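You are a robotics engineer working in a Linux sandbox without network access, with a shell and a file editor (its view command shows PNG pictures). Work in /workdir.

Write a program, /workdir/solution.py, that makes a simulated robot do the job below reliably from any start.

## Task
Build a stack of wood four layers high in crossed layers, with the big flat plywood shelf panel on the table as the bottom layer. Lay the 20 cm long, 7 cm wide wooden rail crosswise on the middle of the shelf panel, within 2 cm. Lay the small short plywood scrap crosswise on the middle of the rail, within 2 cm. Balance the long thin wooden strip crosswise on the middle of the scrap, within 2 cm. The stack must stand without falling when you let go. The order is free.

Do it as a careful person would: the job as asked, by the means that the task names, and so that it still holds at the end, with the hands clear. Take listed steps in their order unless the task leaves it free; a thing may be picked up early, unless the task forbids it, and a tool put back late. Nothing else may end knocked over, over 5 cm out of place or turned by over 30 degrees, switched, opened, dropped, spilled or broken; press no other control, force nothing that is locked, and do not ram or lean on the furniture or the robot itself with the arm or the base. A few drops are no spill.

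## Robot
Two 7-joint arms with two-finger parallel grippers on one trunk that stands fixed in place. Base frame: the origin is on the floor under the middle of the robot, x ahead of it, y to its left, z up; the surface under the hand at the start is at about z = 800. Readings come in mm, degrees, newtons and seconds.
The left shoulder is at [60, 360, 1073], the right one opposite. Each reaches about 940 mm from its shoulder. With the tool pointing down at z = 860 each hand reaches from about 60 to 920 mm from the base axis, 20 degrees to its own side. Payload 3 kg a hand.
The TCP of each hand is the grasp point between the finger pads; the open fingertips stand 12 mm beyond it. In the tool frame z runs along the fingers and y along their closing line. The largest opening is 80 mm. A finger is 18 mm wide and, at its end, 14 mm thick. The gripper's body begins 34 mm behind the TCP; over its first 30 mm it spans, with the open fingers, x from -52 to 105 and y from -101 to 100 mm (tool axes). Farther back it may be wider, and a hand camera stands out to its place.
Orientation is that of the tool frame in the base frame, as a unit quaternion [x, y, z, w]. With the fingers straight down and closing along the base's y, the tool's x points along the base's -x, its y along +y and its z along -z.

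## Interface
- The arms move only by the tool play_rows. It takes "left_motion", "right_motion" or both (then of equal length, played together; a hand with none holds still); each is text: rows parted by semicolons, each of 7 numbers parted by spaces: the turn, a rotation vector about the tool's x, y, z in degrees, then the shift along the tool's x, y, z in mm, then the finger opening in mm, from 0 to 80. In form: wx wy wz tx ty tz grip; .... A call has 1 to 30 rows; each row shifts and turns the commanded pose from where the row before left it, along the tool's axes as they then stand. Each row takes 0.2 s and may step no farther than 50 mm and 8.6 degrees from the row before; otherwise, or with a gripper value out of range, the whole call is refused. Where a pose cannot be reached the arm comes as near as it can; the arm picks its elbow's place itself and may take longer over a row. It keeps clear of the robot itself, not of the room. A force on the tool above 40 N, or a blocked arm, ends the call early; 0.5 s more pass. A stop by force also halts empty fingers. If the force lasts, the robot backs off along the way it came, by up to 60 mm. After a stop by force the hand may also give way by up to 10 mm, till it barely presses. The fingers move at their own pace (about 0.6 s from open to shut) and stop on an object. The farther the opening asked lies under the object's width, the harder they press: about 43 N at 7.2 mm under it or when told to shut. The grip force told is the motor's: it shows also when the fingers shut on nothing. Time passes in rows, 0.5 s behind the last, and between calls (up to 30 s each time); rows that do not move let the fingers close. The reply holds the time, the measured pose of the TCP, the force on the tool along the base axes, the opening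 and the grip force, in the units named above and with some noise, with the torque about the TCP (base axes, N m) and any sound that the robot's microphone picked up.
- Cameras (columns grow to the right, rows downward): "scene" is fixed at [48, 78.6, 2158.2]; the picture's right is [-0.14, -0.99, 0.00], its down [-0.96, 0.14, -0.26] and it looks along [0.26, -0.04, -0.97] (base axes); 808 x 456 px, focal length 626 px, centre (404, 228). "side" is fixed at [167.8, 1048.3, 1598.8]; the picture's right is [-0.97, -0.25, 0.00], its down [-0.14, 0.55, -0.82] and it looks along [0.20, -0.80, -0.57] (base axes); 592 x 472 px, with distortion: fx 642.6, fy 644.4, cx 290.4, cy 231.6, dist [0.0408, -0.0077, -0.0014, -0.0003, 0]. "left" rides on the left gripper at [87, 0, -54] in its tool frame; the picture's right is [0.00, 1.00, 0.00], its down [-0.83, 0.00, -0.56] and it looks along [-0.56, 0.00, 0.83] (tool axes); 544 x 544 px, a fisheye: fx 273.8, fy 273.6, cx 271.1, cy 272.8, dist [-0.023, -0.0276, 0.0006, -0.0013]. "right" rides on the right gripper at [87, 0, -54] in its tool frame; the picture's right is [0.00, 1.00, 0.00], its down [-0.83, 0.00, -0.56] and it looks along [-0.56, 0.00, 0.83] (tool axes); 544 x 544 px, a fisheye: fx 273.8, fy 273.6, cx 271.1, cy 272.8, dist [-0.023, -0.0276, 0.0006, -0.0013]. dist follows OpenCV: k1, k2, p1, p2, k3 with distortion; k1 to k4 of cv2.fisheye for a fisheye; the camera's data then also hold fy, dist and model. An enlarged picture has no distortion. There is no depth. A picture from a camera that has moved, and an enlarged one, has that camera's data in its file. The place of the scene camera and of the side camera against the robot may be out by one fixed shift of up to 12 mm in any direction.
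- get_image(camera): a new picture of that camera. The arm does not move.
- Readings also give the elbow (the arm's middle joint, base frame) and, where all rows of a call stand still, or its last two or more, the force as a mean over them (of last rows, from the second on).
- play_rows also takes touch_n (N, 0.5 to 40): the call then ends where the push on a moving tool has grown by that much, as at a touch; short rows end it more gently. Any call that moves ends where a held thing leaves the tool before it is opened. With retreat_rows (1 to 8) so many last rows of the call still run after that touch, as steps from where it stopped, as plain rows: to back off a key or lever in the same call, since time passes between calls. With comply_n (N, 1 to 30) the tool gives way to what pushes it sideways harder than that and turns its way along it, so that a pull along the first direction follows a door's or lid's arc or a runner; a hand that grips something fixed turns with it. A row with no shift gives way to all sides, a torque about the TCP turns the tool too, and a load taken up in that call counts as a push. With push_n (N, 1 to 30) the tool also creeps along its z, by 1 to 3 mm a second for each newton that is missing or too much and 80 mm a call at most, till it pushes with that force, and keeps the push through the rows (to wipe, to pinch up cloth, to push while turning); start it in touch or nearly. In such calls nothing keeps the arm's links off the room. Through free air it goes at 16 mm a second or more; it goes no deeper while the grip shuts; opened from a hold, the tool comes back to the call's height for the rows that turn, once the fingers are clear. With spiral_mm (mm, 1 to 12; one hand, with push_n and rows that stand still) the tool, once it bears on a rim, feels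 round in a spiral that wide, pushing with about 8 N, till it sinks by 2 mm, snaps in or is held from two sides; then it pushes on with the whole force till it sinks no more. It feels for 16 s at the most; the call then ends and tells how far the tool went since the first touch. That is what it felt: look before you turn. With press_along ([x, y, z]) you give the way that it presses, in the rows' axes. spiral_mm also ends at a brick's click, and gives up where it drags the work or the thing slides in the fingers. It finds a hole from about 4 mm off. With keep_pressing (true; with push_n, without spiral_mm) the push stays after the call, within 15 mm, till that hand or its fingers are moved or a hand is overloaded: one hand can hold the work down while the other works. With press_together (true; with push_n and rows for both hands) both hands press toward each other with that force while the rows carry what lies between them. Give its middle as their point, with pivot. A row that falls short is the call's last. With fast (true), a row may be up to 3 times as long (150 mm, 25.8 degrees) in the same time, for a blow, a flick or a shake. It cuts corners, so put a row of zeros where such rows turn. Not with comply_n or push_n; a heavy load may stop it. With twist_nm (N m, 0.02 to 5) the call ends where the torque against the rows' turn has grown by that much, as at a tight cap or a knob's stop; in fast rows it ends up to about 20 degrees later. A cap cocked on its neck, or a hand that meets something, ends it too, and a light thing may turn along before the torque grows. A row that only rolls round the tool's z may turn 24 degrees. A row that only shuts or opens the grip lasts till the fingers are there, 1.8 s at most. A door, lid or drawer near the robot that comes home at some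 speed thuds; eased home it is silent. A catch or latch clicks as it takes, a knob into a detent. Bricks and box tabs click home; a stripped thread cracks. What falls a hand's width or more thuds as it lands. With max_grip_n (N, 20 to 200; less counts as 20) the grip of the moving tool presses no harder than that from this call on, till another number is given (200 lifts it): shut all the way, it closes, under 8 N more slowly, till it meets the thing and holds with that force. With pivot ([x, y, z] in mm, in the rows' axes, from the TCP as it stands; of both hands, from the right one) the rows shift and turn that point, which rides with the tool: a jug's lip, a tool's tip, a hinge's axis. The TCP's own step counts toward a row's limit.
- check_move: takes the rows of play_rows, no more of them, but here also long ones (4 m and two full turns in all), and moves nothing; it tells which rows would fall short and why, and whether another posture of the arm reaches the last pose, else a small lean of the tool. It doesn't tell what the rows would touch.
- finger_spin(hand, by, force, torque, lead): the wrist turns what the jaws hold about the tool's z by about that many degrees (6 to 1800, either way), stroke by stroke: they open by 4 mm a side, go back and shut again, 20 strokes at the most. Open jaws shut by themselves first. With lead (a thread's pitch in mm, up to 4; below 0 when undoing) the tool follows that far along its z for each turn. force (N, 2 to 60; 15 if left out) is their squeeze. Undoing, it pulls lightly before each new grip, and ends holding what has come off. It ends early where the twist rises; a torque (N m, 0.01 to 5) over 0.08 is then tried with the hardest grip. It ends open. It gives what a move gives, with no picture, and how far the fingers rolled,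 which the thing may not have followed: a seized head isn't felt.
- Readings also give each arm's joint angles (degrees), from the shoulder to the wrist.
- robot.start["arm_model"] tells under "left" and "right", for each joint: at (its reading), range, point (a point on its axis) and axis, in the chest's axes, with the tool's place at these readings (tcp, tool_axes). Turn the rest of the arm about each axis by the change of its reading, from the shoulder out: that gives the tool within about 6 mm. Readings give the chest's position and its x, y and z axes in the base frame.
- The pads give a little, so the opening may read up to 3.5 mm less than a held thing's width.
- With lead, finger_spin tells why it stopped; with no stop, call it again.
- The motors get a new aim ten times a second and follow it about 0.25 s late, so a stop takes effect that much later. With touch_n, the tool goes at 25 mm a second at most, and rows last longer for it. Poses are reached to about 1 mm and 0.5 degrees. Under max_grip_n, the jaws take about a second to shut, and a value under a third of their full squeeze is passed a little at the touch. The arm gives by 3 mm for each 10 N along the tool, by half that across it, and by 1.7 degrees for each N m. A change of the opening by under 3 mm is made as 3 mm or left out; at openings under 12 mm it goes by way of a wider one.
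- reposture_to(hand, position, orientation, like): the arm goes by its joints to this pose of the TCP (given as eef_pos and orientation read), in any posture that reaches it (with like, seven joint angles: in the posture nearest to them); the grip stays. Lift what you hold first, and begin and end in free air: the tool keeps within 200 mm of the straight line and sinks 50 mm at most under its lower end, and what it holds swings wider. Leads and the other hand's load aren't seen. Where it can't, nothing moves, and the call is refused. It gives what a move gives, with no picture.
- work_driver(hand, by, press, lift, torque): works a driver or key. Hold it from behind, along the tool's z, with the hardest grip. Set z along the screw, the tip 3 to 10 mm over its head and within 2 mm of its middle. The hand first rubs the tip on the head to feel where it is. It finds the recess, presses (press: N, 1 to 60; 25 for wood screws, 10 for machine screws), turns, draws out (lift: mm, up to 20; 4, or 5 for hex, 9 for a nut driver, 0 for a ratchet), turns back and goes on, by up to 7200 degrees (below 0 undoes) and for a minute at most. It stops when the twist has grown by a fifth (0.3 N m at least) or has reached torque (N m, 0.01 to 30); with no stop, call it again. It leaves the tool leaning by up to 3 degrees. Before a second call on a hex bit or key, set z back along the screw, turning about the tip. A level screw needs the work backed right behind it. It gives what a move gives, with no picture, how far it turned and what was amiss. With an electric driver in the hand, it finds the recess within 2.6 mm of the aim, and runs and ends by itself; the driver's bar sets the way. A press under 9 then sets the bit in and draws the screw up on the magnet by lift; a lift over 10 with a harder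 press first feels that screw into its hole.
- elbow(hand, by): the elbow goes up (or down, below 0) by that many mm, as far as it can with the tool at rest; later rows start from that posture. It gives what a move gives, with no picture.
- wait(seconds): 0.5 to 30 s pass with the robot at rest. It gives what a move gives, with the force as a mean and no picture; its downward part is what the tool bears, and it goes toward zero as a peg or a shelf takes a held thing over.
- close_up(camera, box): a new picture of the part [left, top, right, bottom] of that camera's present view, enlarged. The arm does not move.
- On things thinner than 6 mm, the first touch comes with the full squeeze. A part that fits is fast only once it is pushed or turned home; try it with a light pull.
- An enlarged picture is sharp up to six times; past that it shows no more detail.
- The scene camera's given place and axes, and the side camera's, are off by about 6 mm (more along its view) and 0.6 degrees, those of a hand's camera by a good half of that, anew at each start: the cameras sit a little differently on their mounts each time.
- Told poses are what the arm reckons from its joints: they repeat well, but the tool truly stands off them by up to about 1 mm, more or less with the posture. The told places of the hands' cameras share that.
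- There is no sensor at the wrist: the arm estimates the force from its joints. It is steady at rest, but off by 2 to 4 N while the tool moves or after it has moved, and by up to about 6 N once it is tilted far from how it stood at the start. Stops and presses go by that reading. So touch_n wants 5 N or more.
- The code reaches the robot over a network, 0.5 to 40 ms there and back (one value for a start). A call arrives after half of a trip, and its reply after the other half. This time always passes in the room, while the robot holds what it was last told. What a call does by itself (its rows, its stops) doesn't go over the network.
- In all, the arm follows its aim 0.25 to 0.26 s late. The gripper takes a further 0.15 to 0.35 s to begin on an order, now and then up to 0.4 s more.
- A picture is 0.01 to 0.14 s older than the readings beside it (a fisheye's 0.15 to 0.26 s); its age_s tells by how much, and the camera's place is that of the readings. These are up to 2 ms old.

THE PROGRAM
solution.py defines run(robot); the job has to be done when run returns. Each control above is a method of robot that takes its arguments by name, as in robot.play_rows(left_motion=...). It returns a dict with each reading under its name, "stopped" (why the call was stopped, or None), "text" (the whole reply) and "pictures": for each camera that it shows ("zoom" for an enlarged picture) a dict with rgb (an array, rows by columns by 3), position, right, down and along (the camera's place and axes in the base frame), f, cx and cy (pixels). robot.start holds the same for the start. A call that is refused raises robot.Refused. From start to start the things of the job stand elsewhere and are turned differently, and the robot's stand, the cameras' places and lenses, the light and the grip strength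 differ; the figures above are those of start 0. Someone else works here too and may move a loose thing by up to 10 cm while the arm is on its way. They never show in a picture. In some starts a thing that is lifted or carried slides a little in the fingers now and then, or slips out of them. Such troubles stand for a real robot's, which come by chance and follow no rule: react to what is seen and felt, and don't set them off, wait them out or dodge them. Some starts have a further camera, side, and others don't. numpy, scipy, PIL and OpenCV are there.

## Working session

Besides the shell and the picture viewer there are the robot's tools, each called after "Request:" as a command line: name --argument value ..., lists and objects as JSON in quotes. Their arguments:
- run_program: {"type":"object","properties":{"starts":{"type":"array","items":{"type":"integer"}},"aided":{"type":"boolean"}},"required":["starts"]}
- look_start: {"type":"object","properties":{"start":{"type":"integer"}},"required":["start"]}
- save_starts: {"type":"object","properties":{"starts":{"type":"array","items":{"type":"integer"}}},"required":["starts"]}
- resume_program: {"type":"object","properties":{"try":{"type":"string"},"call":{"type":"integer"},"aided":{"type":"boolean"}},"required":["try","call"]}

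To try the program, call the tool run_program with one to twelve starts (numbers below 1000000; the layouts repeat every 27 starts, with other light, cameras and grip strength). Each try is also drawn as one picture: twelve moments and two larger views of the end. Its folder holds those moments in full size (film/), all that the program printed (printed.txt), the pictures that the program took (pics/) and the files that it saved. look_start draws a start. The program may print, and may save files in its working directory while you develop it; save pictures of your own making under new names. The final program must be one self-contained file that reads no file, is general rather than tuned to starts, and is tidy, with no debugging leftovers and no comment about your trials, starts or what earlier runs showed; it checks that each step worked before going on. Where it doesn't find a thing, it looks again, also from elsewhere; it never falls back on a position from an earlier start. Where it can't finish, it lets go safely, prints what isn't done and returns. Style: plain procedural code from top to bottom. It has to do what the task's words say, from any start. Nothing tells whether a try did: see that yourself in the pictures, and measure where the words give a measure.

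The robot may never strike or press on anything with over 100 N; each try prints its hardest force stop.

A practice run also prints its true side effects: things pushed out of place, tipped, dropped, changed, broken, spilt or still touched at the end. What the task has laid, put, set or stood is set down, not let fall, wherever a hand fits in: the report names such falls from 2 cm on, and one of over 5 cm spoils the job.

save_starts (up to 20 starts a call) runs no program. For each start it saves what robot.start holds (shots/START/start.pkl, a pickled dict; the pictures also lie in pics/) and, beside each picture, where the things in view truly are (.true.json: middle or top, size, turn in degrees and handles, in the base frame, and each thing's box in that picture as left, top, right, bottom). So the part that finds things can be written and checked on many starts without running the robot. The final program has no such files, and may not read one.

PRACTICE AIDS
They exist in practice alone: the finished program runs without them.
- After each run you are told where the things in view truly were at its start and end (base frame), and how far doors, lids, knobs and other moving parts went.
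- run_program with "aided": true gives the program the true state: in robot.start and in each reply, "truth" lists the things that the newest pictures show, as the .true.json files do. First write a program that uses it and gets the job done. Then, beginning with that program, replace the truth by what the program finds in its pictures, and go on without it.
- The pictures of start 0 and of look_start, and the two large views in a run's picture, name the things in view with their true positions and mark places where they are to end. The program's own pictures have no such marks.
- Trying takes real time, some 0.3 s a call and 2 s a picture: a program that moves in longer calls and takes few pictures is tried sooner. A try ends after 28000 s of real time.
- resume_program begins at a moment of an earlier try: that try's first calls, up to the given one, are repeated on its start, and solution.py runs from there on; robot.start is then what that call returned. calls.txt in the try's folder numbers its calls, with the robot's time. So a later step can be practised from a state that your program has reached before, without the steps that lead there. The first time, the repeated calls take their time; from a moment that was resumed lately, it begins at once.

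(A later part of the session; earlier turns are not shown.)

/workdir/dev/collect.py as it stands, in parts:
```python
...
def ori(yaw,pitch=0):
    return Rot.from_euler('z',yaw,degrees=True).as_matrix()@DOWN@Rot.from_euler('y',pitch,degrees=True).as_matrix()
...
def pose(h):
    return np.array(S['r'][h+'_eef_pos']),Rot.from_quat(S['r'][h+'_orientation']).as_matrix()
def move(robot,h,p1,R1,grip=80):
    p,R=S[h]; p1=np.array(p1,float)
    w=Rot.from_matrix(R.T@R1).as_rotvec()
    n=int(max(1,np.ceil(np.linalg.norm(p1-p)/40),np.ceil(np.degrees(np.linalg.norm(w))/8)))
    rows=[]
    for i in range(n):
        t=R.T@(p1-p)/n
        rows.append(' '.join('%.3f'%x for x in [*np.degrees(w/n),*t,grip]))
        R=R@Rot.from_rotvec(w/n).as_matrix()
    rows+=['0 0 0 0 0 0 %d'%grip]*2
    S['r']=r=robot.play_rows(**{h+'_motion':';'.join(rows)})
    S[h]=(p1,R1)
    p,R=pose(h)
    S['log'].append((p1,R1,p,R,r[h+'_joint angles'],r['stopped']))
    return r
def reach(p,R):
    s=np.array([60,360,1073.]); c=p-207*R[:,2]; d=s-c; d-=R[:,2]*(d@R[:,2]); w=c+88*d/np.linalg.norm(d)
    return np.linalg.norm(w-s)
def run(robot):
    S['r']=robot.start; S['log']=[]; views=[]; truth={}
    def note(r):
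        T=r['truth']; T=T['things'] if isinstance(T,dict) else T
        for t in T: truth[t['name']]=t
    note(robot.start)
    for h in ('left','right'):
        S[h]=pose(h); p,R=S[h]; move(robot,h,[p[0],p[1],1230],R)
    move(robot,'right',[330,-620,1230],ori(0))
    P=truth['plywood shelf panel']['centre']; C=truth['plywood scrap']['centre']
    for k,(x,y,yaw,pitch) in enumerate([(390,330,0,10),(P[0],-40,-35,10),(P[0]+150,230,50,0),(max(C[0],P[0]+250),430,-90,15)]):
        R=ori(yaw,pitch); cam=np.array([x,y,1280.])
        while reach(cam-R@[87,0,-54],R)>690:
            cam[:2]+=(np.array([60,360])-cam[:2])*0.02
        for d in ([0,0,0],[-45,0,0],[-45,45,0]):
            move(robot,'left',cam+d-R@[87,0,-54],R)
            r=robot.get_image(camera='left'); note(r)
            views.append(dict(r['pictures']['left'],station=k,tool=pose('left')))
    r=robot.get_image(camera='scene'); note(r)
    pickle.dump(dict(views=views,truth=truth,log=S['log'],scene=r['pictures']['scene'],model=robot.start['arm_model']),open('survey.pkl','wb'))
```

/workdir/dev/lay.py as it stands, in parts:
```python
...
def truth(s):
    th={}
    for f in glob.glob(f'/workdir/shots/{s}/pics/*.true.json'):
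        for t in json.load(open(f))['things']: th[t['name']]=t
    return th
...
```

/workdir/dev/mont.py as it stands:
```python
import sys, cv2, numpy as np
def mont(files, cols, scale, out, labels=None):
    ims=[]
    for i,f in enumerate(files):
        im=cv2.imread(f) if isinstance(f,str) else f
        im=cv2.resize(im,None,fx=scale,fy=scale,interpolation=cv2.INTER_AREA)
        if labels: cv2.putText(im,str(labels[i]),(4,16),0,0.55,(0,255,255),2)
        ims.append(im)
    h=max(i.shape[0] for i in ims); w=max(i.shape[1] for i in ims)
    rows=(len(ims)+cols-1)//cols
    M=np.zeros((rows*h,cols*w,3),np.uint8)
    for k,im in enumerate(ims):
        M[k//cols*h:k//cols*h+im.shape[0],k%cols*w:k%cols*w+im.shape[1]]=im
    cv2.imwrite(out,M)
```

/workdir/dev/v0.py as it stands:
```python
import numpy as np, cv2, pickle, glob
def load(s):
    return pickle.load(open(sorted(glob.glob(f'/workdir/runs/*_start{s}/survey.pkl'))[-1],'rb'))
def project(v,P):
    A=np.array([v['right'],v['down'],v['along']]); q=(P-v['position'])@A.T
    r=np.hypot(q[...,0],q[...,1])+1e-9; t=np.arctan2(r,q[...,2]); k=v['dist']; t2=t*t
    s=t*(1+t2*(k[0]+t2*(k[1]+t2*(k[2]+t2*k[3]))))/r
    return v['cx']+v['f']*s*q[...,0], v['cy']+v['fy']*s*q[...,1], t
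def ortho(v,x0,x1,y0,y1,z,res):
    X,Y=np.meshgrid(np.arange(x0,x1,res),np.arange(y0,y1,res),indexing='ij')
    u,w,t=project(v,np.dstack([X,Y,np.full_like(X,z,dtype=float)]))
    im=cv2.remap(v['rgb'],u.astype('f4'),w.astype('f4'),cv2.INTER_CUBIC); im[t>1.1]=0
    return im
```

View /workdir/dev/m1.png

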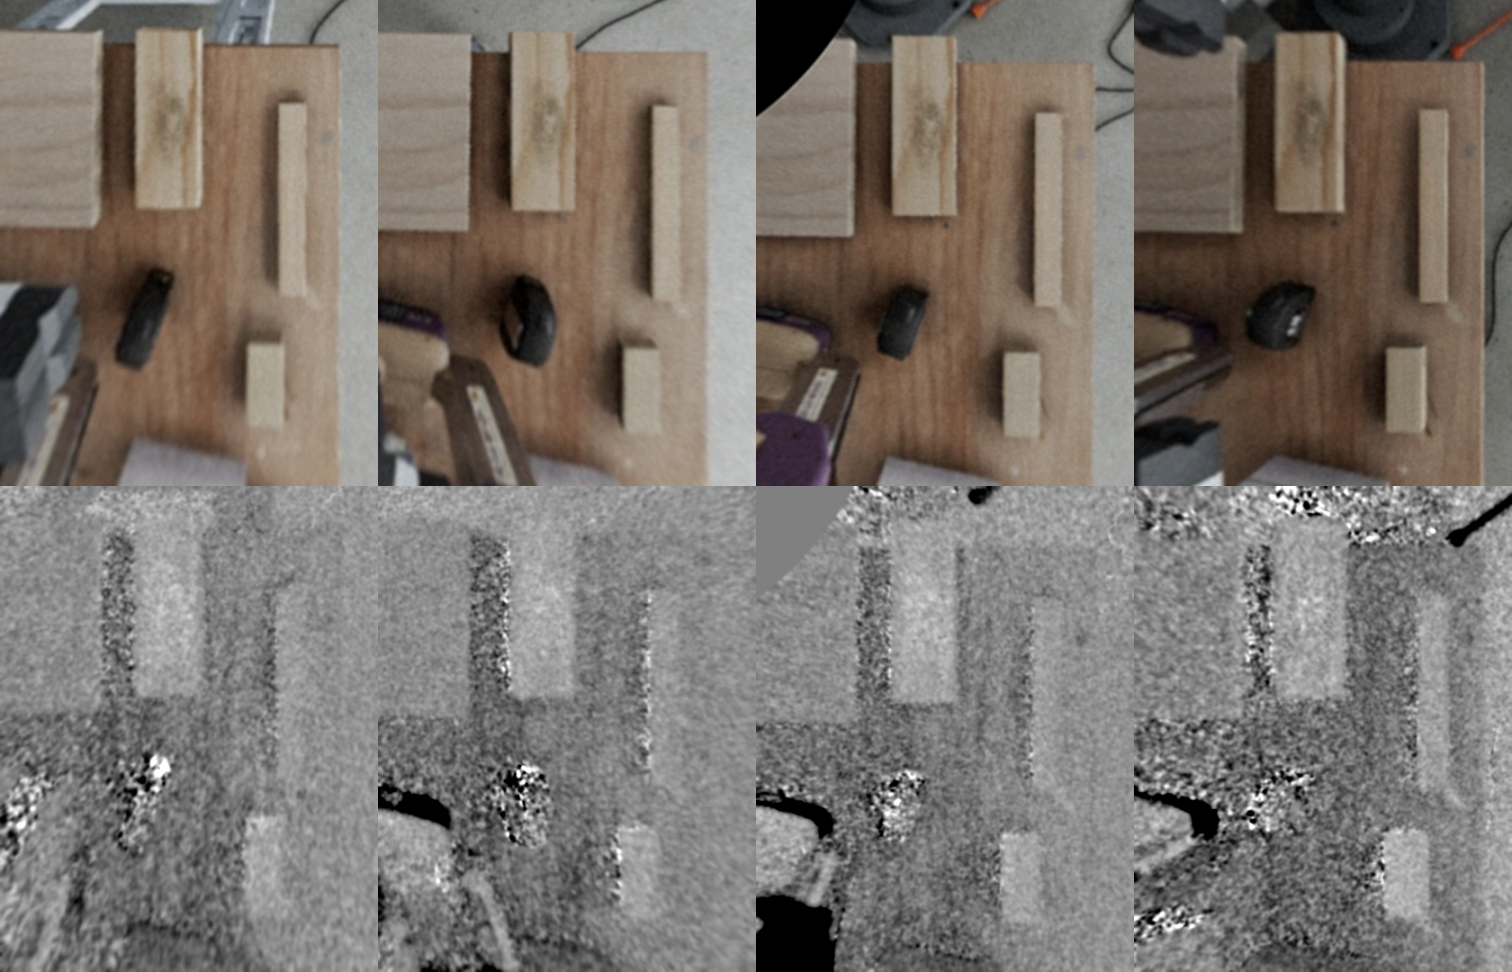

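```bash
cd /workdir/dev; cat > vis.py <<'E'
import cv2
import numpy as np
from scipy import ndimage, optimize
from scipy.spatial.transform import Rotation

SIZE = {"panel": np.array([485.0, 222.0, 17.6]), "rail": np.array([200.0, 70.0, 19.0]),
        "scrap": np.array([94.0, 40.0, 18.0]), "strip": np.array([220.0, 30.0, 12.0])}
UP = np.array([0.0, 0.0, 1.0])
SIDES = np.array([[1.0, 0, 0], [-1, 0, 0], [0, 1, 0], [0, -1, 0]])


def turn(axis, degrees):
    return Rotation.from_rotvec(np.radians(degrees) * np.asarray(axis, float)).as_matrix()


def camera(view, mount):
    """Place and axes (as columns) of a view's camera, corrected for how it sits on its mount."""
    return view["place"] + view["axes"] @ mount[:3], view["axes"] @ turn(mount[3:], 1)


def to_pixels(view, rays):
    r = np.hypot(rays[..., 0], rays[..., 1]) + 1e-9
    t = np.arctan2(r, rays[..., 2])
    k, t2 = view["dist"], t * t
    s = t * (1 + t2 * (k[0] + t2 * (k[1] + t2 * (k[2] + t2 * k[3])))) / r
    s = np.where(t < 1.08, s, 1e4)
    return ((view["cx"] + view["f"] * s * rays[..., 0]).astype("f4"),
            (view["cy"] + view["fy"] * s * rays[..., 1]).astype("f4"))


def box_in_way(origin, rays, low, high, reach=np.inf):
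    """Which rays meet the box before they have gone `reach` times their length."""
    with np.errstate(divide="ignore", invalid="ignore"):
        a, b = (low - origin) / rays, (high - origin) / rays
    enter, leave = np.minimum(a, b).max(-1), np.maximum(a, b).min(-1)
    return (enter < leave) & (leave > 0) & (enter < reach)


def make_view(picture, tool, gap):
    view = {k: picture[k] for k in ("f", "fy", "cx", "cy", "dist")}
    view["place"] = np.array(picture["position"], float)
    view["axes"] = Rotation.from_matrix(np.array([picture["right"], picture["down"], picture["along"]]).T).as_matrix()
    rows, cols = picture["rgb"].shape[:2]
    u, v = np.meshgrid((np.arange(cols) - view["cx"]) / view["f"], (np.arange(rows) - view["cy"]) / view["fy"])
    bent = np.hypot(u, v) + 1e-9
    t = np.linspace(0, 1.2, 200)
    t = np.interp(bent, t * np.polyval([*view["dist"][::-1], 1], t * t), t)
    rays = np.dstack([u * np.sin(t) / bent, v * np.sin(t) / bent, np.cos(t)]) @ (tool[1].T @ view["axes"]).T
    eye = (view["place"] - tool[0]) @ tool[1]
    blind = (bent > 1.0) | box_in_way(eye, rays, np.array([-50, -125, -120]), np.array([32, 125, -30]))
    for side in (-1, 1):
        for z0, z1, thick in ((-10, 15, 19), (-45, -10, 31)):
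            y0, y1 = sorted([side * (gap / 2 - 3), side * (gap / 2 + thick)])
            blind |= box_in_way(eye, rays, np.array([-13, y0, z0]), np.array([13, y1, z1]))
    logs = np.log(picture["rgb"].astype("f4") + 10)
    view["tone"] = np.where(blind, np.nan, 1.6 * logs[..., 1] - 0.6 * logs[..., 0]).astype("f4")
    view["logs"] = np.where(blind[..., None], np.nan, logs).astype("f4")
    return view


def sample(view, mount, points, layer="tone"):
    """The view's values at points of the room; NaN where it does not show them."""
    place, axes = camera(view, mount)
    u, v = to_pixels(view, (points - place) @ axes)
    shape = u.shape
    u, v = u.reshape(shape[0], -1), v.reshape(shape[0], -1)
    out = cv2.remap(view[layer], u, v, cv2.INTER_LINEAR, borderValue=(np.nan,) * 4)
    return out.reshape(shape + view[layer].shape[2:])


def flat_pose(x, y, base, yaw, name):
    return np.array([x, y, base + SIZE[name][2] / 2]), turn(UP, yaw)


def propose(views, mount, names, base, centre, span, step=2.0, count=6):
    """Likely poses of pieces that lie flat at height `base`, by their outlines in all views."""
    n = int(span / step) // 2 * 2 + 1
    ticks = (np.arange(n) - n // 2) * step
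    X, Y = np.meshgrid(centre[0] + ticks, centre[1] + ticks)
    slopes = []
    for view in views:
        pair = []
        for z in (base, base + 16):
            tone = cv2.GaussianBlur(sample(view, mount, np.dstack([X, Y, np.full_like(X, z)])), (5, 5), 0.9)
            gy, gx = np.gradient(tone, step)
            pair.append((gx, gy))
        place = camera(view, mount)[0]
        slopes.append((pair, (place[0] - X).astype("f4"), (place[1] - Y).astype("f4")))
    seen = sum(np.isfinite(pair[1][0] + pair[1][1]).astype("f4") for pair, _, _ in slopes)
    best = {name: (np.zeros((n, n), "f4"), np.zeros((n, n))) for name in names}
    for yaw in np.arange(0, 90, 2.0):
        spin = cv2.getRotationMatrix2D((n // 2, n // 2), yaw, 1)
        edges = []
        for angle in np.radians(yaw + np.array([0, 180, 90, 270])):
            c, s = np.float32(np.cos(angle)), np.float32(np.sin(angle))
            total = 0
            for (foot, top), dx, dy in slopes:
                facing = dx * c + dy * s > 0
                gx, gy = np.where(facing, foot[0], top[0]), np.where(facing, foot[1], top[1])
                fall = -(gx * c + gy * s)
                fall = np.maximum(fall, -0.3 * fall) - np.abs(gx * s - gy * c)
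                fall = np.nan_to_num(np.clip(fall, 0, None))
                total = total + cv2.dilate(fall / (fall + 0.025), np.ones((3, 3), "u1"))
            edges.append(cv2.warpAffine(total / (seen + 0.5), spin, (n, n)))
        for name in names:
            for extra, (a, b) in ((0, SIZE[name][:2]), (90, SIZE[name][1::-1])):
                a, b = int(round(a / step)), int(round(b / step))
                score = (np.roll(cv2.blur(edges[0], (1, b)), -(a // 2), 1) * np.roll(cv2.blur(edges[1], (1, b)), a // 2, 1) *
                         np.roll(cv2.blur(edges[2], (a, 1)), -(b // 2), 0) * np.roll(cv2.blur(edges[3], (a, 1)), b // 2, 0))
                score = cv2.warpAffine(score, spin, (n, n), flags=cv2.INTER_LINEAR | cv2.WARP_INVERSE_MAP)
                top, where = best[name]
                where[score > top] = yaw + extra
                np.maximum(top, score, out=top)
    found = {}
    for name, (top, where) in best.items():
        found[name] = []
        for _ in range(count):
            i, j = np.unravel_index(top.argmax(), top.shape)
            found[name].append((float(top[i, j]) ** 0.25, flat_pose(X[i, j], Y[i, j], base, where[i, j], name)))
            cv2.circle(top, (int(j), int(i)), int(16 / step), 0, -1)
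    return found


def find_edges(view, mount, name, pose, others, window):
    """Looks for the piece's outline near where its pose puts it.

    Gives a row for each stretch of outline in sight: the ray to the edge found (camera axes), its side,
    its height in the piece, its contrast and its distance from the camera."""
    half, (centre, axes) = SIZE[name] / 2, pose
    place, cam_axes = camera(view, mount)
    eye = (place - centre) @ axes
    spots, sides = [], []
    for k, normal in enumerate(SIDES):
        along = np.abs(np.cross(normal, UP))
        length = along @ half - 3
        height = -half[2] if eye @ normal > np.abs(normal) @ half else half[2]
        n = max(2, int(round(length / 9)))
        for part in np.linspace(-length, length, n * 7).reshape(n, 7):
            spots.append(normal * half + part[:, None] * along + height * UP)
            sides.append(k)
    spots, sides = np.array(spots), np.array(sides)
    normals = SIDES[sides]
    distance = np.linalg.norm(spots[:, 3] - eye, axis=1)
    offsets = np.arange(-window - 4, window + 4.1, 0.5)
    points = (spots[:, :, None] + offsets[:, None] * normals[:, None, None]) @ axes.T + centre
    profile = sample(view, mount, points).mean(1)
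    for other, (c, a) in others.items():
        grown = SIZE[other] / 2 + [2, 2, -1.5]
        hidden = box_in_way((place - c) @ a, (points[:, :, len(offsets) // 2] - place) @ a, -grown, grown, 1.0)
        profile[hidden.any(1)] = np.nan
    fall = -ndimage.gaussian_filter1d(profile, 1.6, axis=1, order=1, radius=5) * 2
    strength = np.maximum(fall, -0.4 * fall)
    inside = np.abs(offsets) <= window
    shown = np.isfinite(strength[:, np.abs(offsets) <= min(window, 3)]).all(1)
    strength = np.nan_to_num(strength)
    peak = (strength >= np.roll(strength, 1, 1)) & (strength > np.roll(strength, -1, 1)) & inside
    i = (strength * peak * (1 - 0.5 * (offsets / window) ** 2)).argmax(1).clip(1, len(offsets) - 2)
    rows = np.arange(len(i))
    a, b, c = strength[rows, i - 1], strength[rows, i], strength[rows, i + 1]
    offset = offsets[i] + 0.25 * (a - c) / np.minimum(a - 2 * b + c, -1e-9)
    offset = np.where(peak[rows, i], offset, window)
    rays = ((spots[:, 3] + offset[:, None] * normals) @ axes.T + centre - place) @ cam_axes
    return np.column_stack([rays, sides, spots[:, 3, 2], b * peak[rows, i], distance])[shown]


def edge_misses(view, mount, name, pose, edges):
    """How far outside the piece's outline each edge lies, in mm."""
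    place, cam_axes = camera(view, mount)
    eye, rays = (place - pose[0]) @ pose[1], edges[:, :3] @ cam_axes.T @ pose[1]
    points = eye + rays * ((edges[:, 4] - eye[2]) / rays[:, 2])[:, None]
    normals = SIDES[edges[:, 3].astype(int)]
    return (points * normals).sum(1) - np.abs(normals) @ SIZE[name] / 2


def fit(views, mount, poses, others={}, slack=(30, 30, 0, 0, 0, 10), calibrate=False, windows=(8, 5, 3)):
    """Moves the poses (and, to calibrate, the camera mount and the pieces' common height) onto the edges seen."""
    names, slack = list(poses), np.array(slack, float)
    spread = np.concatenate([np.tile(slack, len(names)), calibrate * np.array([3, 3, 3, 0.3, 0.3, 0.3, 10])])
    free = spread > 0

    def unpack(values):
        x = np.zeros(len(spread))
        x[free] = values * spread[free]
        moved = {name: (poses[name][0] + x[6 * i:6 * i + 3] + x[-1] * UP, turn(x[6 * i + 3:6 * i + 6], 1) @ poses[name][1])
                 for i, name in enumerate(names)}
        return moved, mount + x[-7:-1]

    def misses(values):
        moved, seat = unpack(values)
        out = [edge_misses(v, seat, name, moved[name], e) / (0.4 + 0.0015 * e[:, 6]) for v, name, e in found]
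        out = np.concatenate(out)
        return np.concatenate([np.sign(out) * np.sqrt(np.log1p(out ** 2)) * weight, values])

    values = np.zeros(free.sum())
    for window in windows:
        moved, seat = unpack(values)
        found = [(v, name, find_edges(v, seat, name, moved[name], {k: p for k, p in {**others, **moved}.items() if k != name}, window))
                 for v in views for name in names]
        contrast = np.concatenate([e[:, 5] for _, _, e in found])
        weight = contrast / (contrast + 0.02)
        values = optimize.least_squares(misses, values, max_nfev=12, diff_step=None, method="trf", x_scale="jac").x
    return unpack(values)


def support(views, mount, name, pose, others):
    """For each of the piece's four sides, the share of it in sight that shows an edge; NaN if out of sight."""
    good, count = np.zeros(4), np.zeros(4)
    for view in views:
        edges = find_edges(view, mount, name, pose, others, 4)
        near = np.abs(edge_misses(view, mount, name, pose, edges)) < 1.2 + 0.002 * edges[:, 6]
        good += np.bincount(edges[:, 3].astype(int), near * np.clip(edges[:, 5] / 0.025, 0, 1), 4)
        count += np.bincount(edges[:, 3].astype(int), minlength=4)
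    return np.where(count > 0, good / np.maximum(count, 1), np.nan)
E
cat > t2.py <<'E'
import sys,time
from v0 import load
from vis import *
np.set_printoptions(precision=2,suppress=True,linewidth=170)
TN={'panel':'plywood shelf panel','rail':'fir rail','scrap':'plywood scrap','strip':'fir trim strip'}
yaw=lambda R:(np.degrees(np.arctan2(R[1,0],R[0,0])))
for s in sys.argv[1:]:
    d=load(s); V=[make_view(v,v['tool'],80) for v in d['views']]
    t0=time.time(); m=np.zeros(6)
    F=propose(V[::3],m,list(SIZE),800,(560,50),1300,step=2.5); t1=time.time()
    for n in F:
        T=d['truth'][TN[n]]
        print(s,n,[(round(sc,2),int(np.hypot(*(p[0][:2]-T['centre'][:2])))) for sc,p in F[n]])
    P,m=fit(V,m,{n:F[n][0][1] for n in F},calibrate=True,windows=(10,6,4,3))
    print('mount',m,'time',round(t1-t0,1),round(time.time()-t1,1))
    for n in P:
        T=d['truth'][TN[n]]
        print('  ',n,P[n][0]-T['centre'],round((yaw(P[n][1])-T['yaw']+90)%180-90,2),support(V,m,n,P[n],{k:p for k,p in P.items() if k!=n}))
E
python3 t2.py 2 6 21
```

```text
2 panel [(0.56, 5), (0.37, 21), (0.32, 14), (0.32, 90), (0.31, 19), (0.29, 35)]
2 rail [(0.58, 5), (0.41, 16), (0.35, 882), (0.34, 19), (0.3, 146), (0.29, 435)]
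2 scrap [(0.6, 1), (0.38, 381), (0.35, 285), (0.35, 492), (0.33, 384), (0.31, 13)]
2 strip [(0.41, 4), (0.32, 593), (0.31, 529), (0.31, 195), (0.31, 187), (0.31, 167)]
mount [ 1.45 -1.11  5.14 -0.26  0.14  0.07] time 3.4 1.4
   panel [-2.13 -0.38  1.1 ] -0.08 [1.   1.   1.   0.88]
   rail [-1.47 -0.69  1.8 ] -0.17 [0.94 1.   0.92 0.86]
   scrap [-1.16 -1.21  1.3 ] -0.12 [1.   0.78 0.99 0.92]
   strip [-0.91  0.21  1.3 ] -0.14 [0.88 0.98 0.58 0.79]
6 panel [(0.55, 6), (0.34, 19), (0.34, 20), (0.31, 12), (0.27, 818), (0.26, 119)]
6 rail [(0.63, 2), (0.4, 13), (0.33, 16), (0.32, 400), (0.32, 418), (0.32, 28)]
6 scrap [(0.47, 1), (0.36, 294), (0.34, 270), (0.34, 1039), (0.34, 282), (0.33, 274)]
6 strip [(0.48, 1), (0.36, 195), (0.35, 426), (0.35, 342), (0.35, 161), (0.34, 426)]
mount [ 6.21  0.54 -7.16 -0.39 -0.28 -0.34] time 3.3 1.6
   panel [0.08 2.08 2.92] 0.22 [1.   0.96 0.68 1.  ]
   rail [-0.2   1.18  3.62] -0.0 [1.   0.61 0.98 0.93]
   scrap [-1.14  0.6   3.12] 0.57 [0.85 0.37 0.92 0.99]
   strip [-0.71  0.73  3.12] 0.13 [0.92 0.81 0.98 0.82]
21 panel [(0.62, 2), (0.38, 15), (0.36, 15), (0.34, 37), (0.32, 388), (0.31, 411)]
21 rail [(0.68, 2), (0.43, 15), (0.41, 15), (0.34, 30), (0.33, 60), (0.33, 17)]
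21 scrap [(0.56, 4), (0.35, 330), (0.32, 267), (0.31, 431), (0.31, 308), (0.31, 328)]
21 strip [(0.53, 3), (0.43, 232), (0.42, 221), (0.41, 249), (0.37, 263), (0.35, 272)]
mount [ 2.22 -1.31  0.43 -0.19 -0.13  0.01] time 3.5 1.7
   panel [-0.2   1.56  2.4 ] -0.0 [1.   1.   1.   0.87]
   rail [-0.53  0.85  3.1 ] -0.07 [1.   0.94 1.   0.94]
   scrap [-0.89  0.88  2.6 ] -0.02 [0.96 0.65 1.   0.91]
   strip [-0.74  0.84  2.6 ] 0.06 [1.   0.96 0.99 0.84]
```

```bash
cd /workdir/dev; cat > ste.py <<'E'
from vis import *
CELL=6.0
GRID_LOW=np.array([0.0,-640.0]); GRID_SHAPE=(200,230)

def depth_map(first, second, mount, size=720, f=250.0, shifts=96):
    """Stereo between two views, in a made-up camera that looks straight down from the first."""
    a, b = camera(first, mount)[0], camera(second, mount)[0]
    right = (b - a) / np.linalg.norm(b - a)
    down = np.cross(-UP, right); down /= np.linalg.norm(down)
    axes = np.column_stack([right, down, np.cross(right, down)])
    u, v = np.meshgrid((np.arange(size + shifts) - size / 2 - shifts) / f, (np.arange(size) - size / 2) / f)
    rays = np.dstack([u, v, np.ones_like(u)]) @ axes.T
    images, shown = [], []
    for view, place in ((first, a), (second, b)):
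        logs = sample(view, mount, place + rays, "logs")
        ok = np.isfinite(logs[..., 0])
        logs = cv2.GaussianBlur(np.nan_to_num(logs, nan=4.5), (0, 0), 0.7)
        images.append(np.clip((logs - 2.6) * 85, 0, 255).astype("u1"))
        shown.append(cv2.erode(ok.astype("u1"), np.ones((9, 9), "u1")) > 0)
    matcher = cv2.StereoSGBM_create(0, shifts, 5, P1=300, P2=3000, disp12MaxDiff=1, preFilterCap=31, uniquenessRatio=8,
                                    speckleWindowSize=60, speckleRange=1, mode=cv2.STEREO_SGBM_MODE_HH)
    shift = matcher.compute(*images) / 16.0
    rows, cols = np.indices(shift.shape)
    ok = (shift > 4) & shown[0] & shown[1][rows, np.clip(cols - shift.astype(int), 0, None)]
    depth = np.where(ok, f * np.linalg.norm(b - a) / np.maximum(shift, 1), np.nan)
    return dict(place=a, axes=axes, depth=depth[:, shifts:].astype("f4"), f=f, base=np.linalg.norm(b-a), img=images[0][:, shifts:])
E
cat > t3.py <<'E'
import sys,time
from v0 import load
from ste import *
from mont import mont
ims=[]
for s in sys.argv[1:]:
    d=load(s); V=[make_view(v,v['tool'],80) for v in d['views']]; m=np.zeros(6)
    for k in range(4):
        for i,j in ((1,0),(1,2)):
            t0=time.time(); D=depth_map(V[3*k+i],V[3*k+j],m)
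            z=D['place'][2]-D['depth']
            c=cv2.applyColorMap(np.clip((np.nan_to_num(z)-760)/380*255,0,255).astype('u1'),cv2.COLORMAP_TURBO); c[np.isnan(z)]=255
            c=(0.75*c+0.25*D['img']).astype('u1')
            ims.append(c if j==0 else np.ascontiguousarray(np.rot90(c,-1)))
    print(time.time()-t0)
mont(ims,4,0.6,'m1.png')
E
python3 t3.py 21
```

```text
Traceback (most recent call last):
  File "/workdir/dev/t3.py", line 10, in <module>
    t0=time.time(); D=depth_map(V[3*k+i],V[3*k+j],m)
                      ~~~~~~~~~^^^^^^^^^^^^^^^^^^^^^
  File "/workdir/dev/ste.py", line 24, in depth_map
    ok = (shift > 4) & shown[0] & shown[1][rows, np.clip(cols - shift.astype(int), 0, None)]
                                  ~~~~~~~~^^^^^^^^^^^^^^^^^^^^^^^^^^^^^^^^^^^^^^^^^^^^^^^^^^
IndexError: index 816 is out of bounds for axis 1 with size 816
```

View /workdir/dev/m1.png

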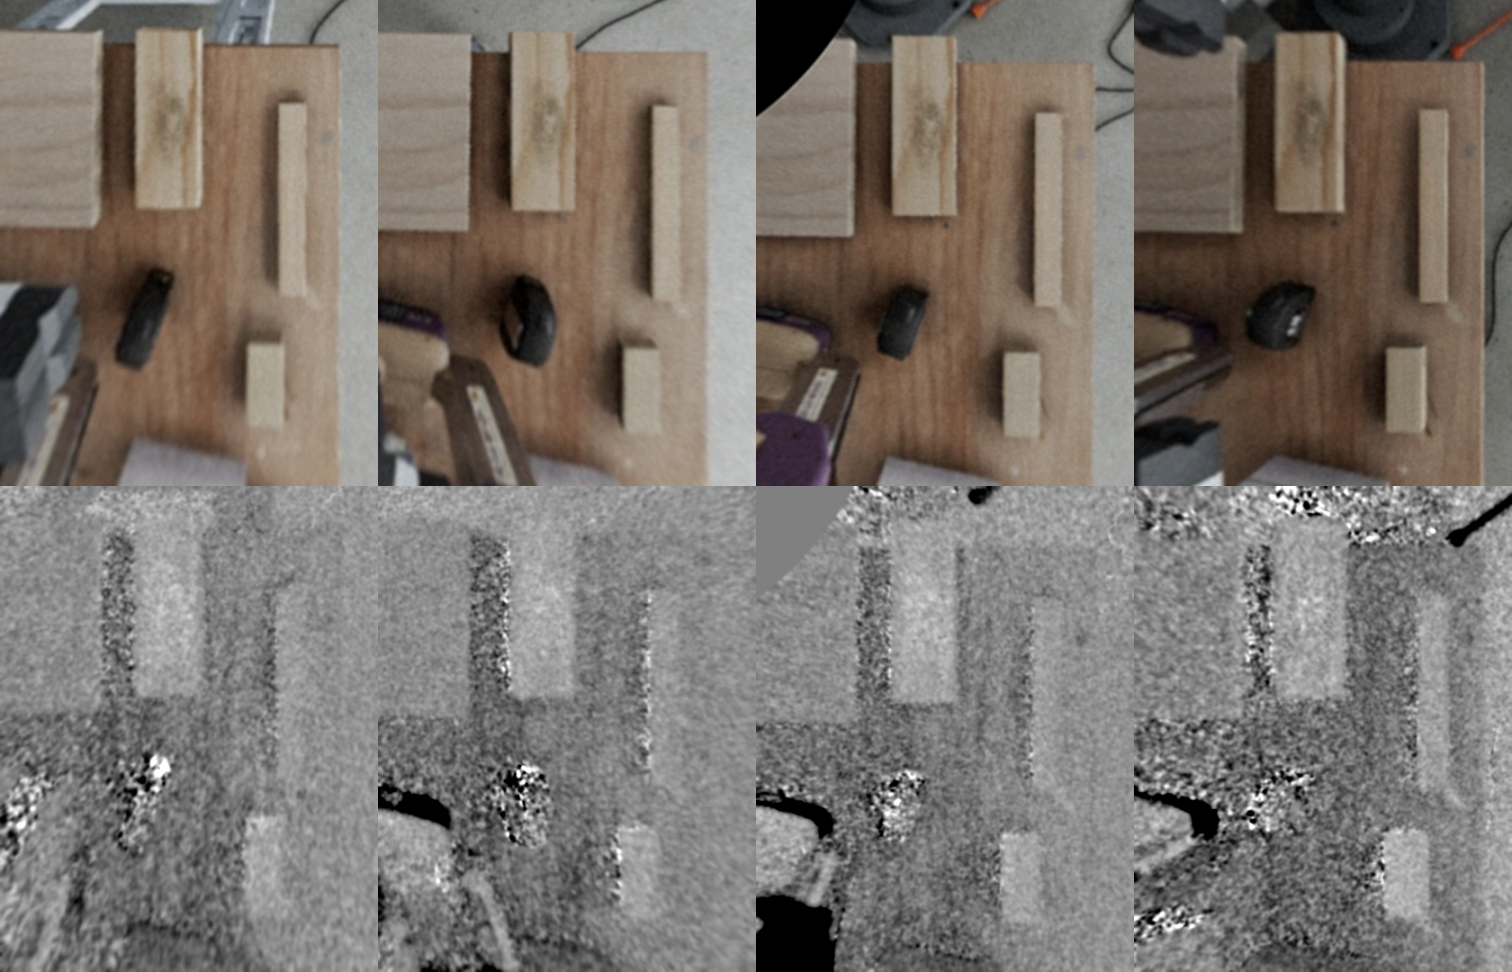

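```bash
cd /workdir/dev; sed -i 's/np.clip(cols - shift.astype(int), 0, None)/np.clip(cols - shift.astype(int), 0, cols)/' ste.py; rm m1.png; python3 t3.py 21
```

```text
0.3147706985473633
```

View /workdir/dev/m1.png

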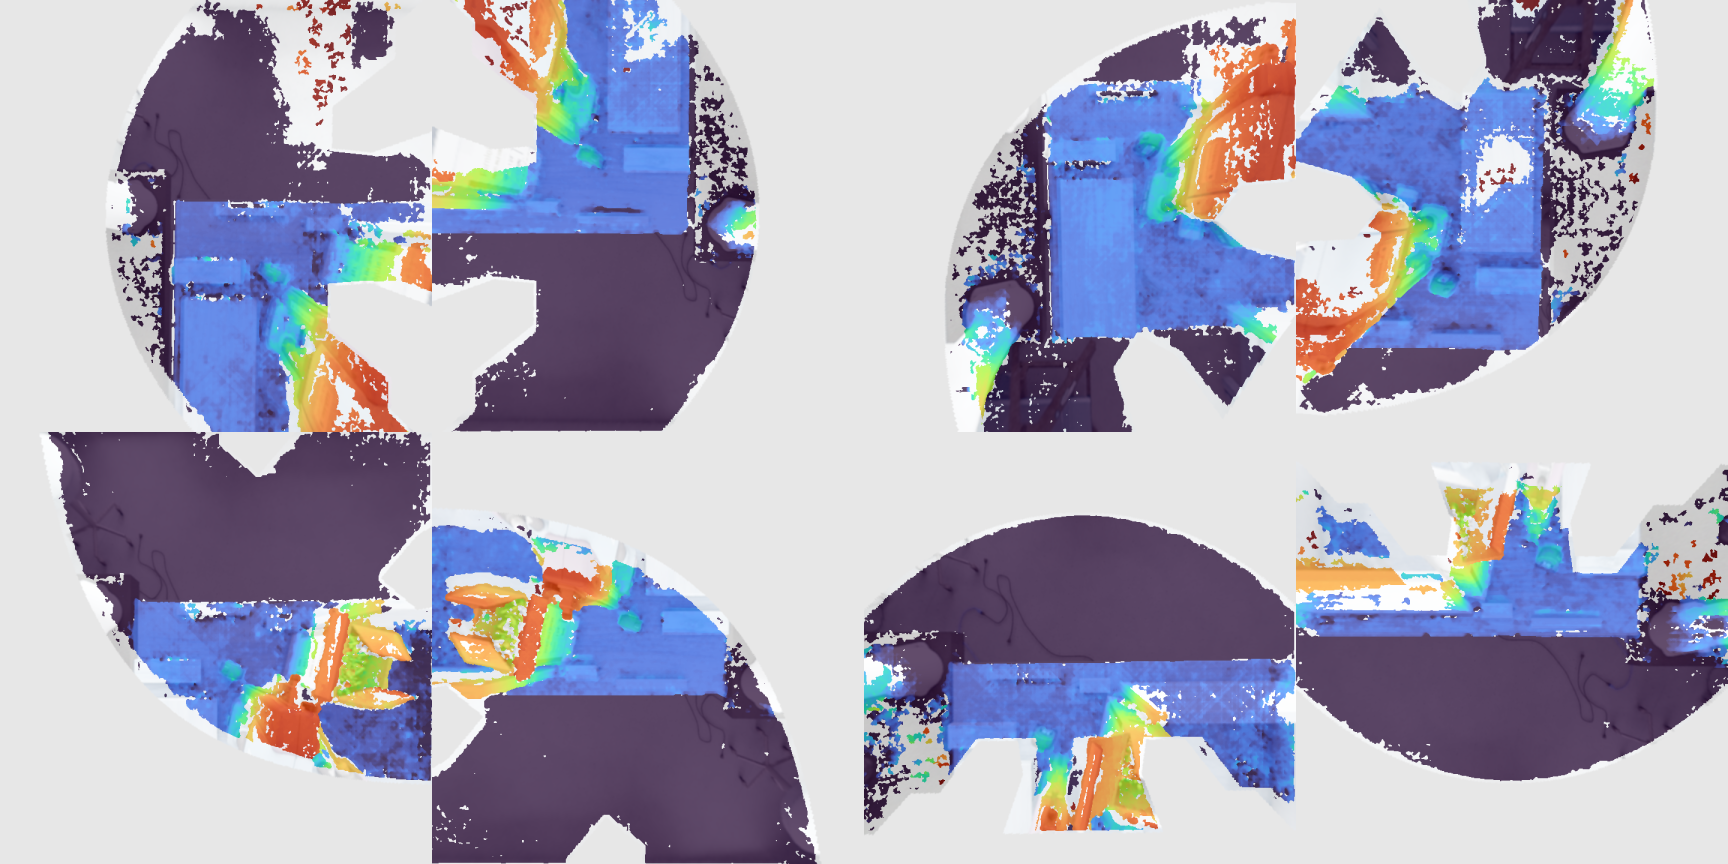

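```bash
cd /workdir/dev; cat >> ste.py <<'E'

def map_room(depth_maps, table, poses):
    """Votes on which cells of the room are filled."""
    xs, ys = (GRID_LOW[i] + CELL * np.arange(GRID_SHAPE[i]) for i in (0, 1))
    zs = table - 18 + CELL * np.arange(72)
    X, Y = np.meshgrid(xs.astype("f4"), ys.astype("f4"), indexing="ij")
    solid, empty = np.zeros((2, len(zs)) + GRID_SHAPE, "i1")
    for d in depth_maps:
        for k, z in enumerate(zs):
            p = ((np.dstack([X, Y, np.full_like(X, z)]) - d["place"]) @ d["axes"]).astype("f4")
            middle = len(d["depth"]) / 2
            seen = cv2.remap(d["depth"], p[..., 0] / p[..., 2] * d["f"] + middle, p[..., 1] / p[..., 2] * d["f"] + middle,
                             cv2.INTER_NEAREST, borderValue=np.nan)
            slack = CELL + 0.3 * p[..., 2] ** 2 / (d["f"] * d["base"])
            solid[k] += np.abs(seen - p[..., 2]) < slack
            empty[k] += seen - p[..., 2] >= slack
    filled = (solid >= 2) & (2 * solid >= empty)
    bench = ndimage.binary_opening(ndimage.binary_closing(filled[:8].any(0), iterations=3), iterations=2)
    filled[zs < table + 27] = False
    for name, (c, a) in poses.items():
        local = (np.dstack([X, Y]) - c[:2]) @ a[:2, :2]
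        filled[zs < table + 45] &= ~(np.abs(local) < SIZE[name][:2] / 2 + 15).all(-1)
    labels, _ = ndimage.label(filled, np.ones((3, 3, 3)))
    filled &= (np.bincount(labels.ravel()) >= 25)[labels]
    below = np.logical_or.accumulate(filled[::-1])[::-1]
    filled |= below & (empty < 2)
    return dict(filled=filled, bench=bench, zs=zs, solid=solid, empty=empty)
E
cat > t4.py <<'E'
import sys,time
from v0 import load
from ste import *
from mont import mont
ims=[]
for s in sys.argv[1:]:
    d=load(s); V=[make_view(v,v['tool'],d.get('gap',80)) for v in d['views']]; m=np.zeros(6)
    F=propose(V[::3],m,list(SIZE),800,(560,50),1300,step=2.5)
    P,m=fit(V,m,{n:F[n][0][1] for n in F},calibrate=True,windows=(10,6,4,3))
    t0=time.time()
    D=[depth_map(V[3*k+i],V[3*k+j],m) for k in range(len(V)//3) for i,j in ((1,0),(1,2))]
    M=map_room(D,800,P); print(time.time()-t0)
    f=M['filled']; z=np.where(f.any(0),M['zs'][len(f)-1-f[::-1].argmax(0)],np.nan)
    c=cv2.applyColorMap(np.clip((np.nan_to_num(z)-780)/380*255,0,255).astype('u1'),cv2.COLORMAP_TURBO); c[np.isnan(z)]=255
    c[np.isnan(z)&M['bench']]=(200,200,200)
    c2=np.full_like(c,255); c2[M['bench']]=200; c2[(M['empty'][12:30]==0).all(0)]=(255,220,220); c2[f[:24].any(0)]=(0,0,200)
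    for c in (c,c2):
        c=cv2.resize(c,None,fx=3,fy=3,interpolation=cv2.INTER_NEAREST)
        for n,(p,a) in P.items():
            q=p[:2]+(np.array([[1,1],[1,-1],[-1,-1],[-1,1]])*SIZE[n][:2]/2)@a[:2,:2].T
            cv2.polylines(c,[((q-GRID_LOW)/2+1)[:,::-1].astype('i4')],True,(0,0,0),1)
        ims.append(np.ascontiguousarray(c[::-1,::-1][:,60:]))
mont(ims[::2]+ims[1::2],len(ims)//2,0.8,'m1.png')
E
rm m1.png; python3 t4.py 2 6 21
```

```text
3.4070892333984375
3.3481385707855225
3.2478675842285156
```

View /workdir/dev/m1.png

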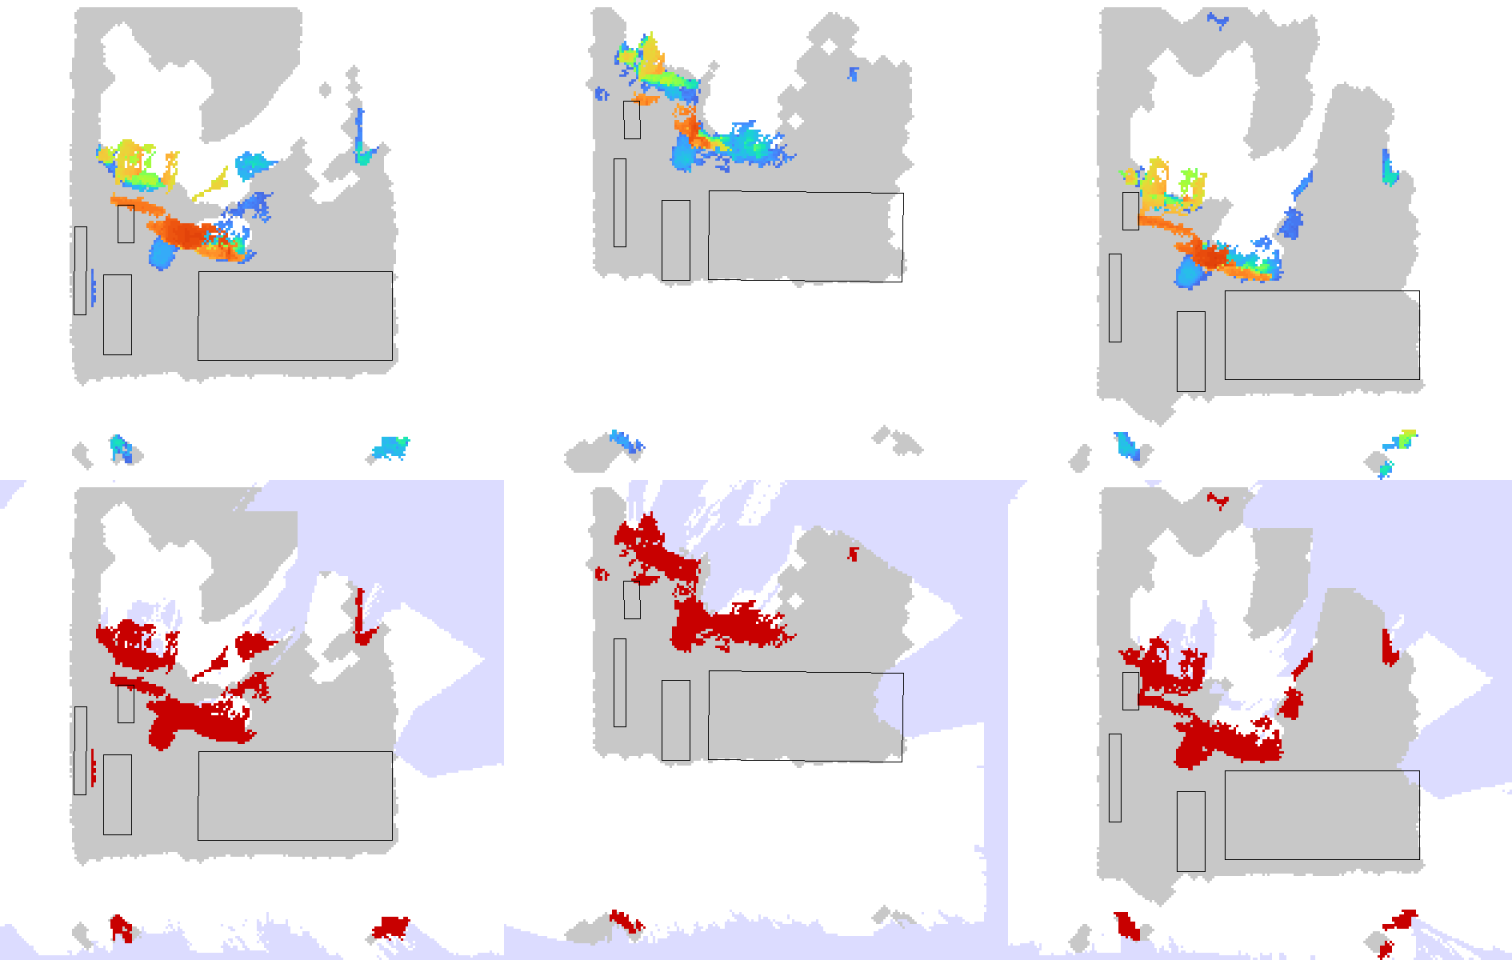

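```bash
cd /workdir; python3 - <<'E'
s=open('dev/collect.py').read()
s=s.replace("grip=80):","grip=0):")
a=s.index("    for k,(x,y,yaw,pitch)"); b=s.index("            move(robot,'left',cam+d")
s=s[:a]+'''    far=max((truth[n]['centre'] for n in ('plywood scrap','fir rail','fir trim strip')),key=lambda c:c[0])
    for k,(x,y,yaw) in enumerate([(330,280,0),(P[0]-80,P[1]+80,20),(far[0]-110,far[1]-50,10),(far[0],far[1]+120,-90)]):
        cam=np.array([x,y,1270.])
        for pitch in (0,-15):
            R=ori(yaw,pitch)
            if reach(cam-R@[87,0,-54],R)<675: break
        while reach(cam-R@[87,0,-54],R)>675:
            cam[:2]+=(np.array([60,360])-cam[:2])*0.02
        for a in np.radians([45,165,285]):
            d=29*np.array([np.cos(a),np.sin(a),0])
'''+s[b:]
s=s.replace("dict(views=views,","dict(views=views,gap=0,")
open('dev/collect.py','w').write(s); open('solution.py','w').write(s)
E
```

```text
(no output)
```

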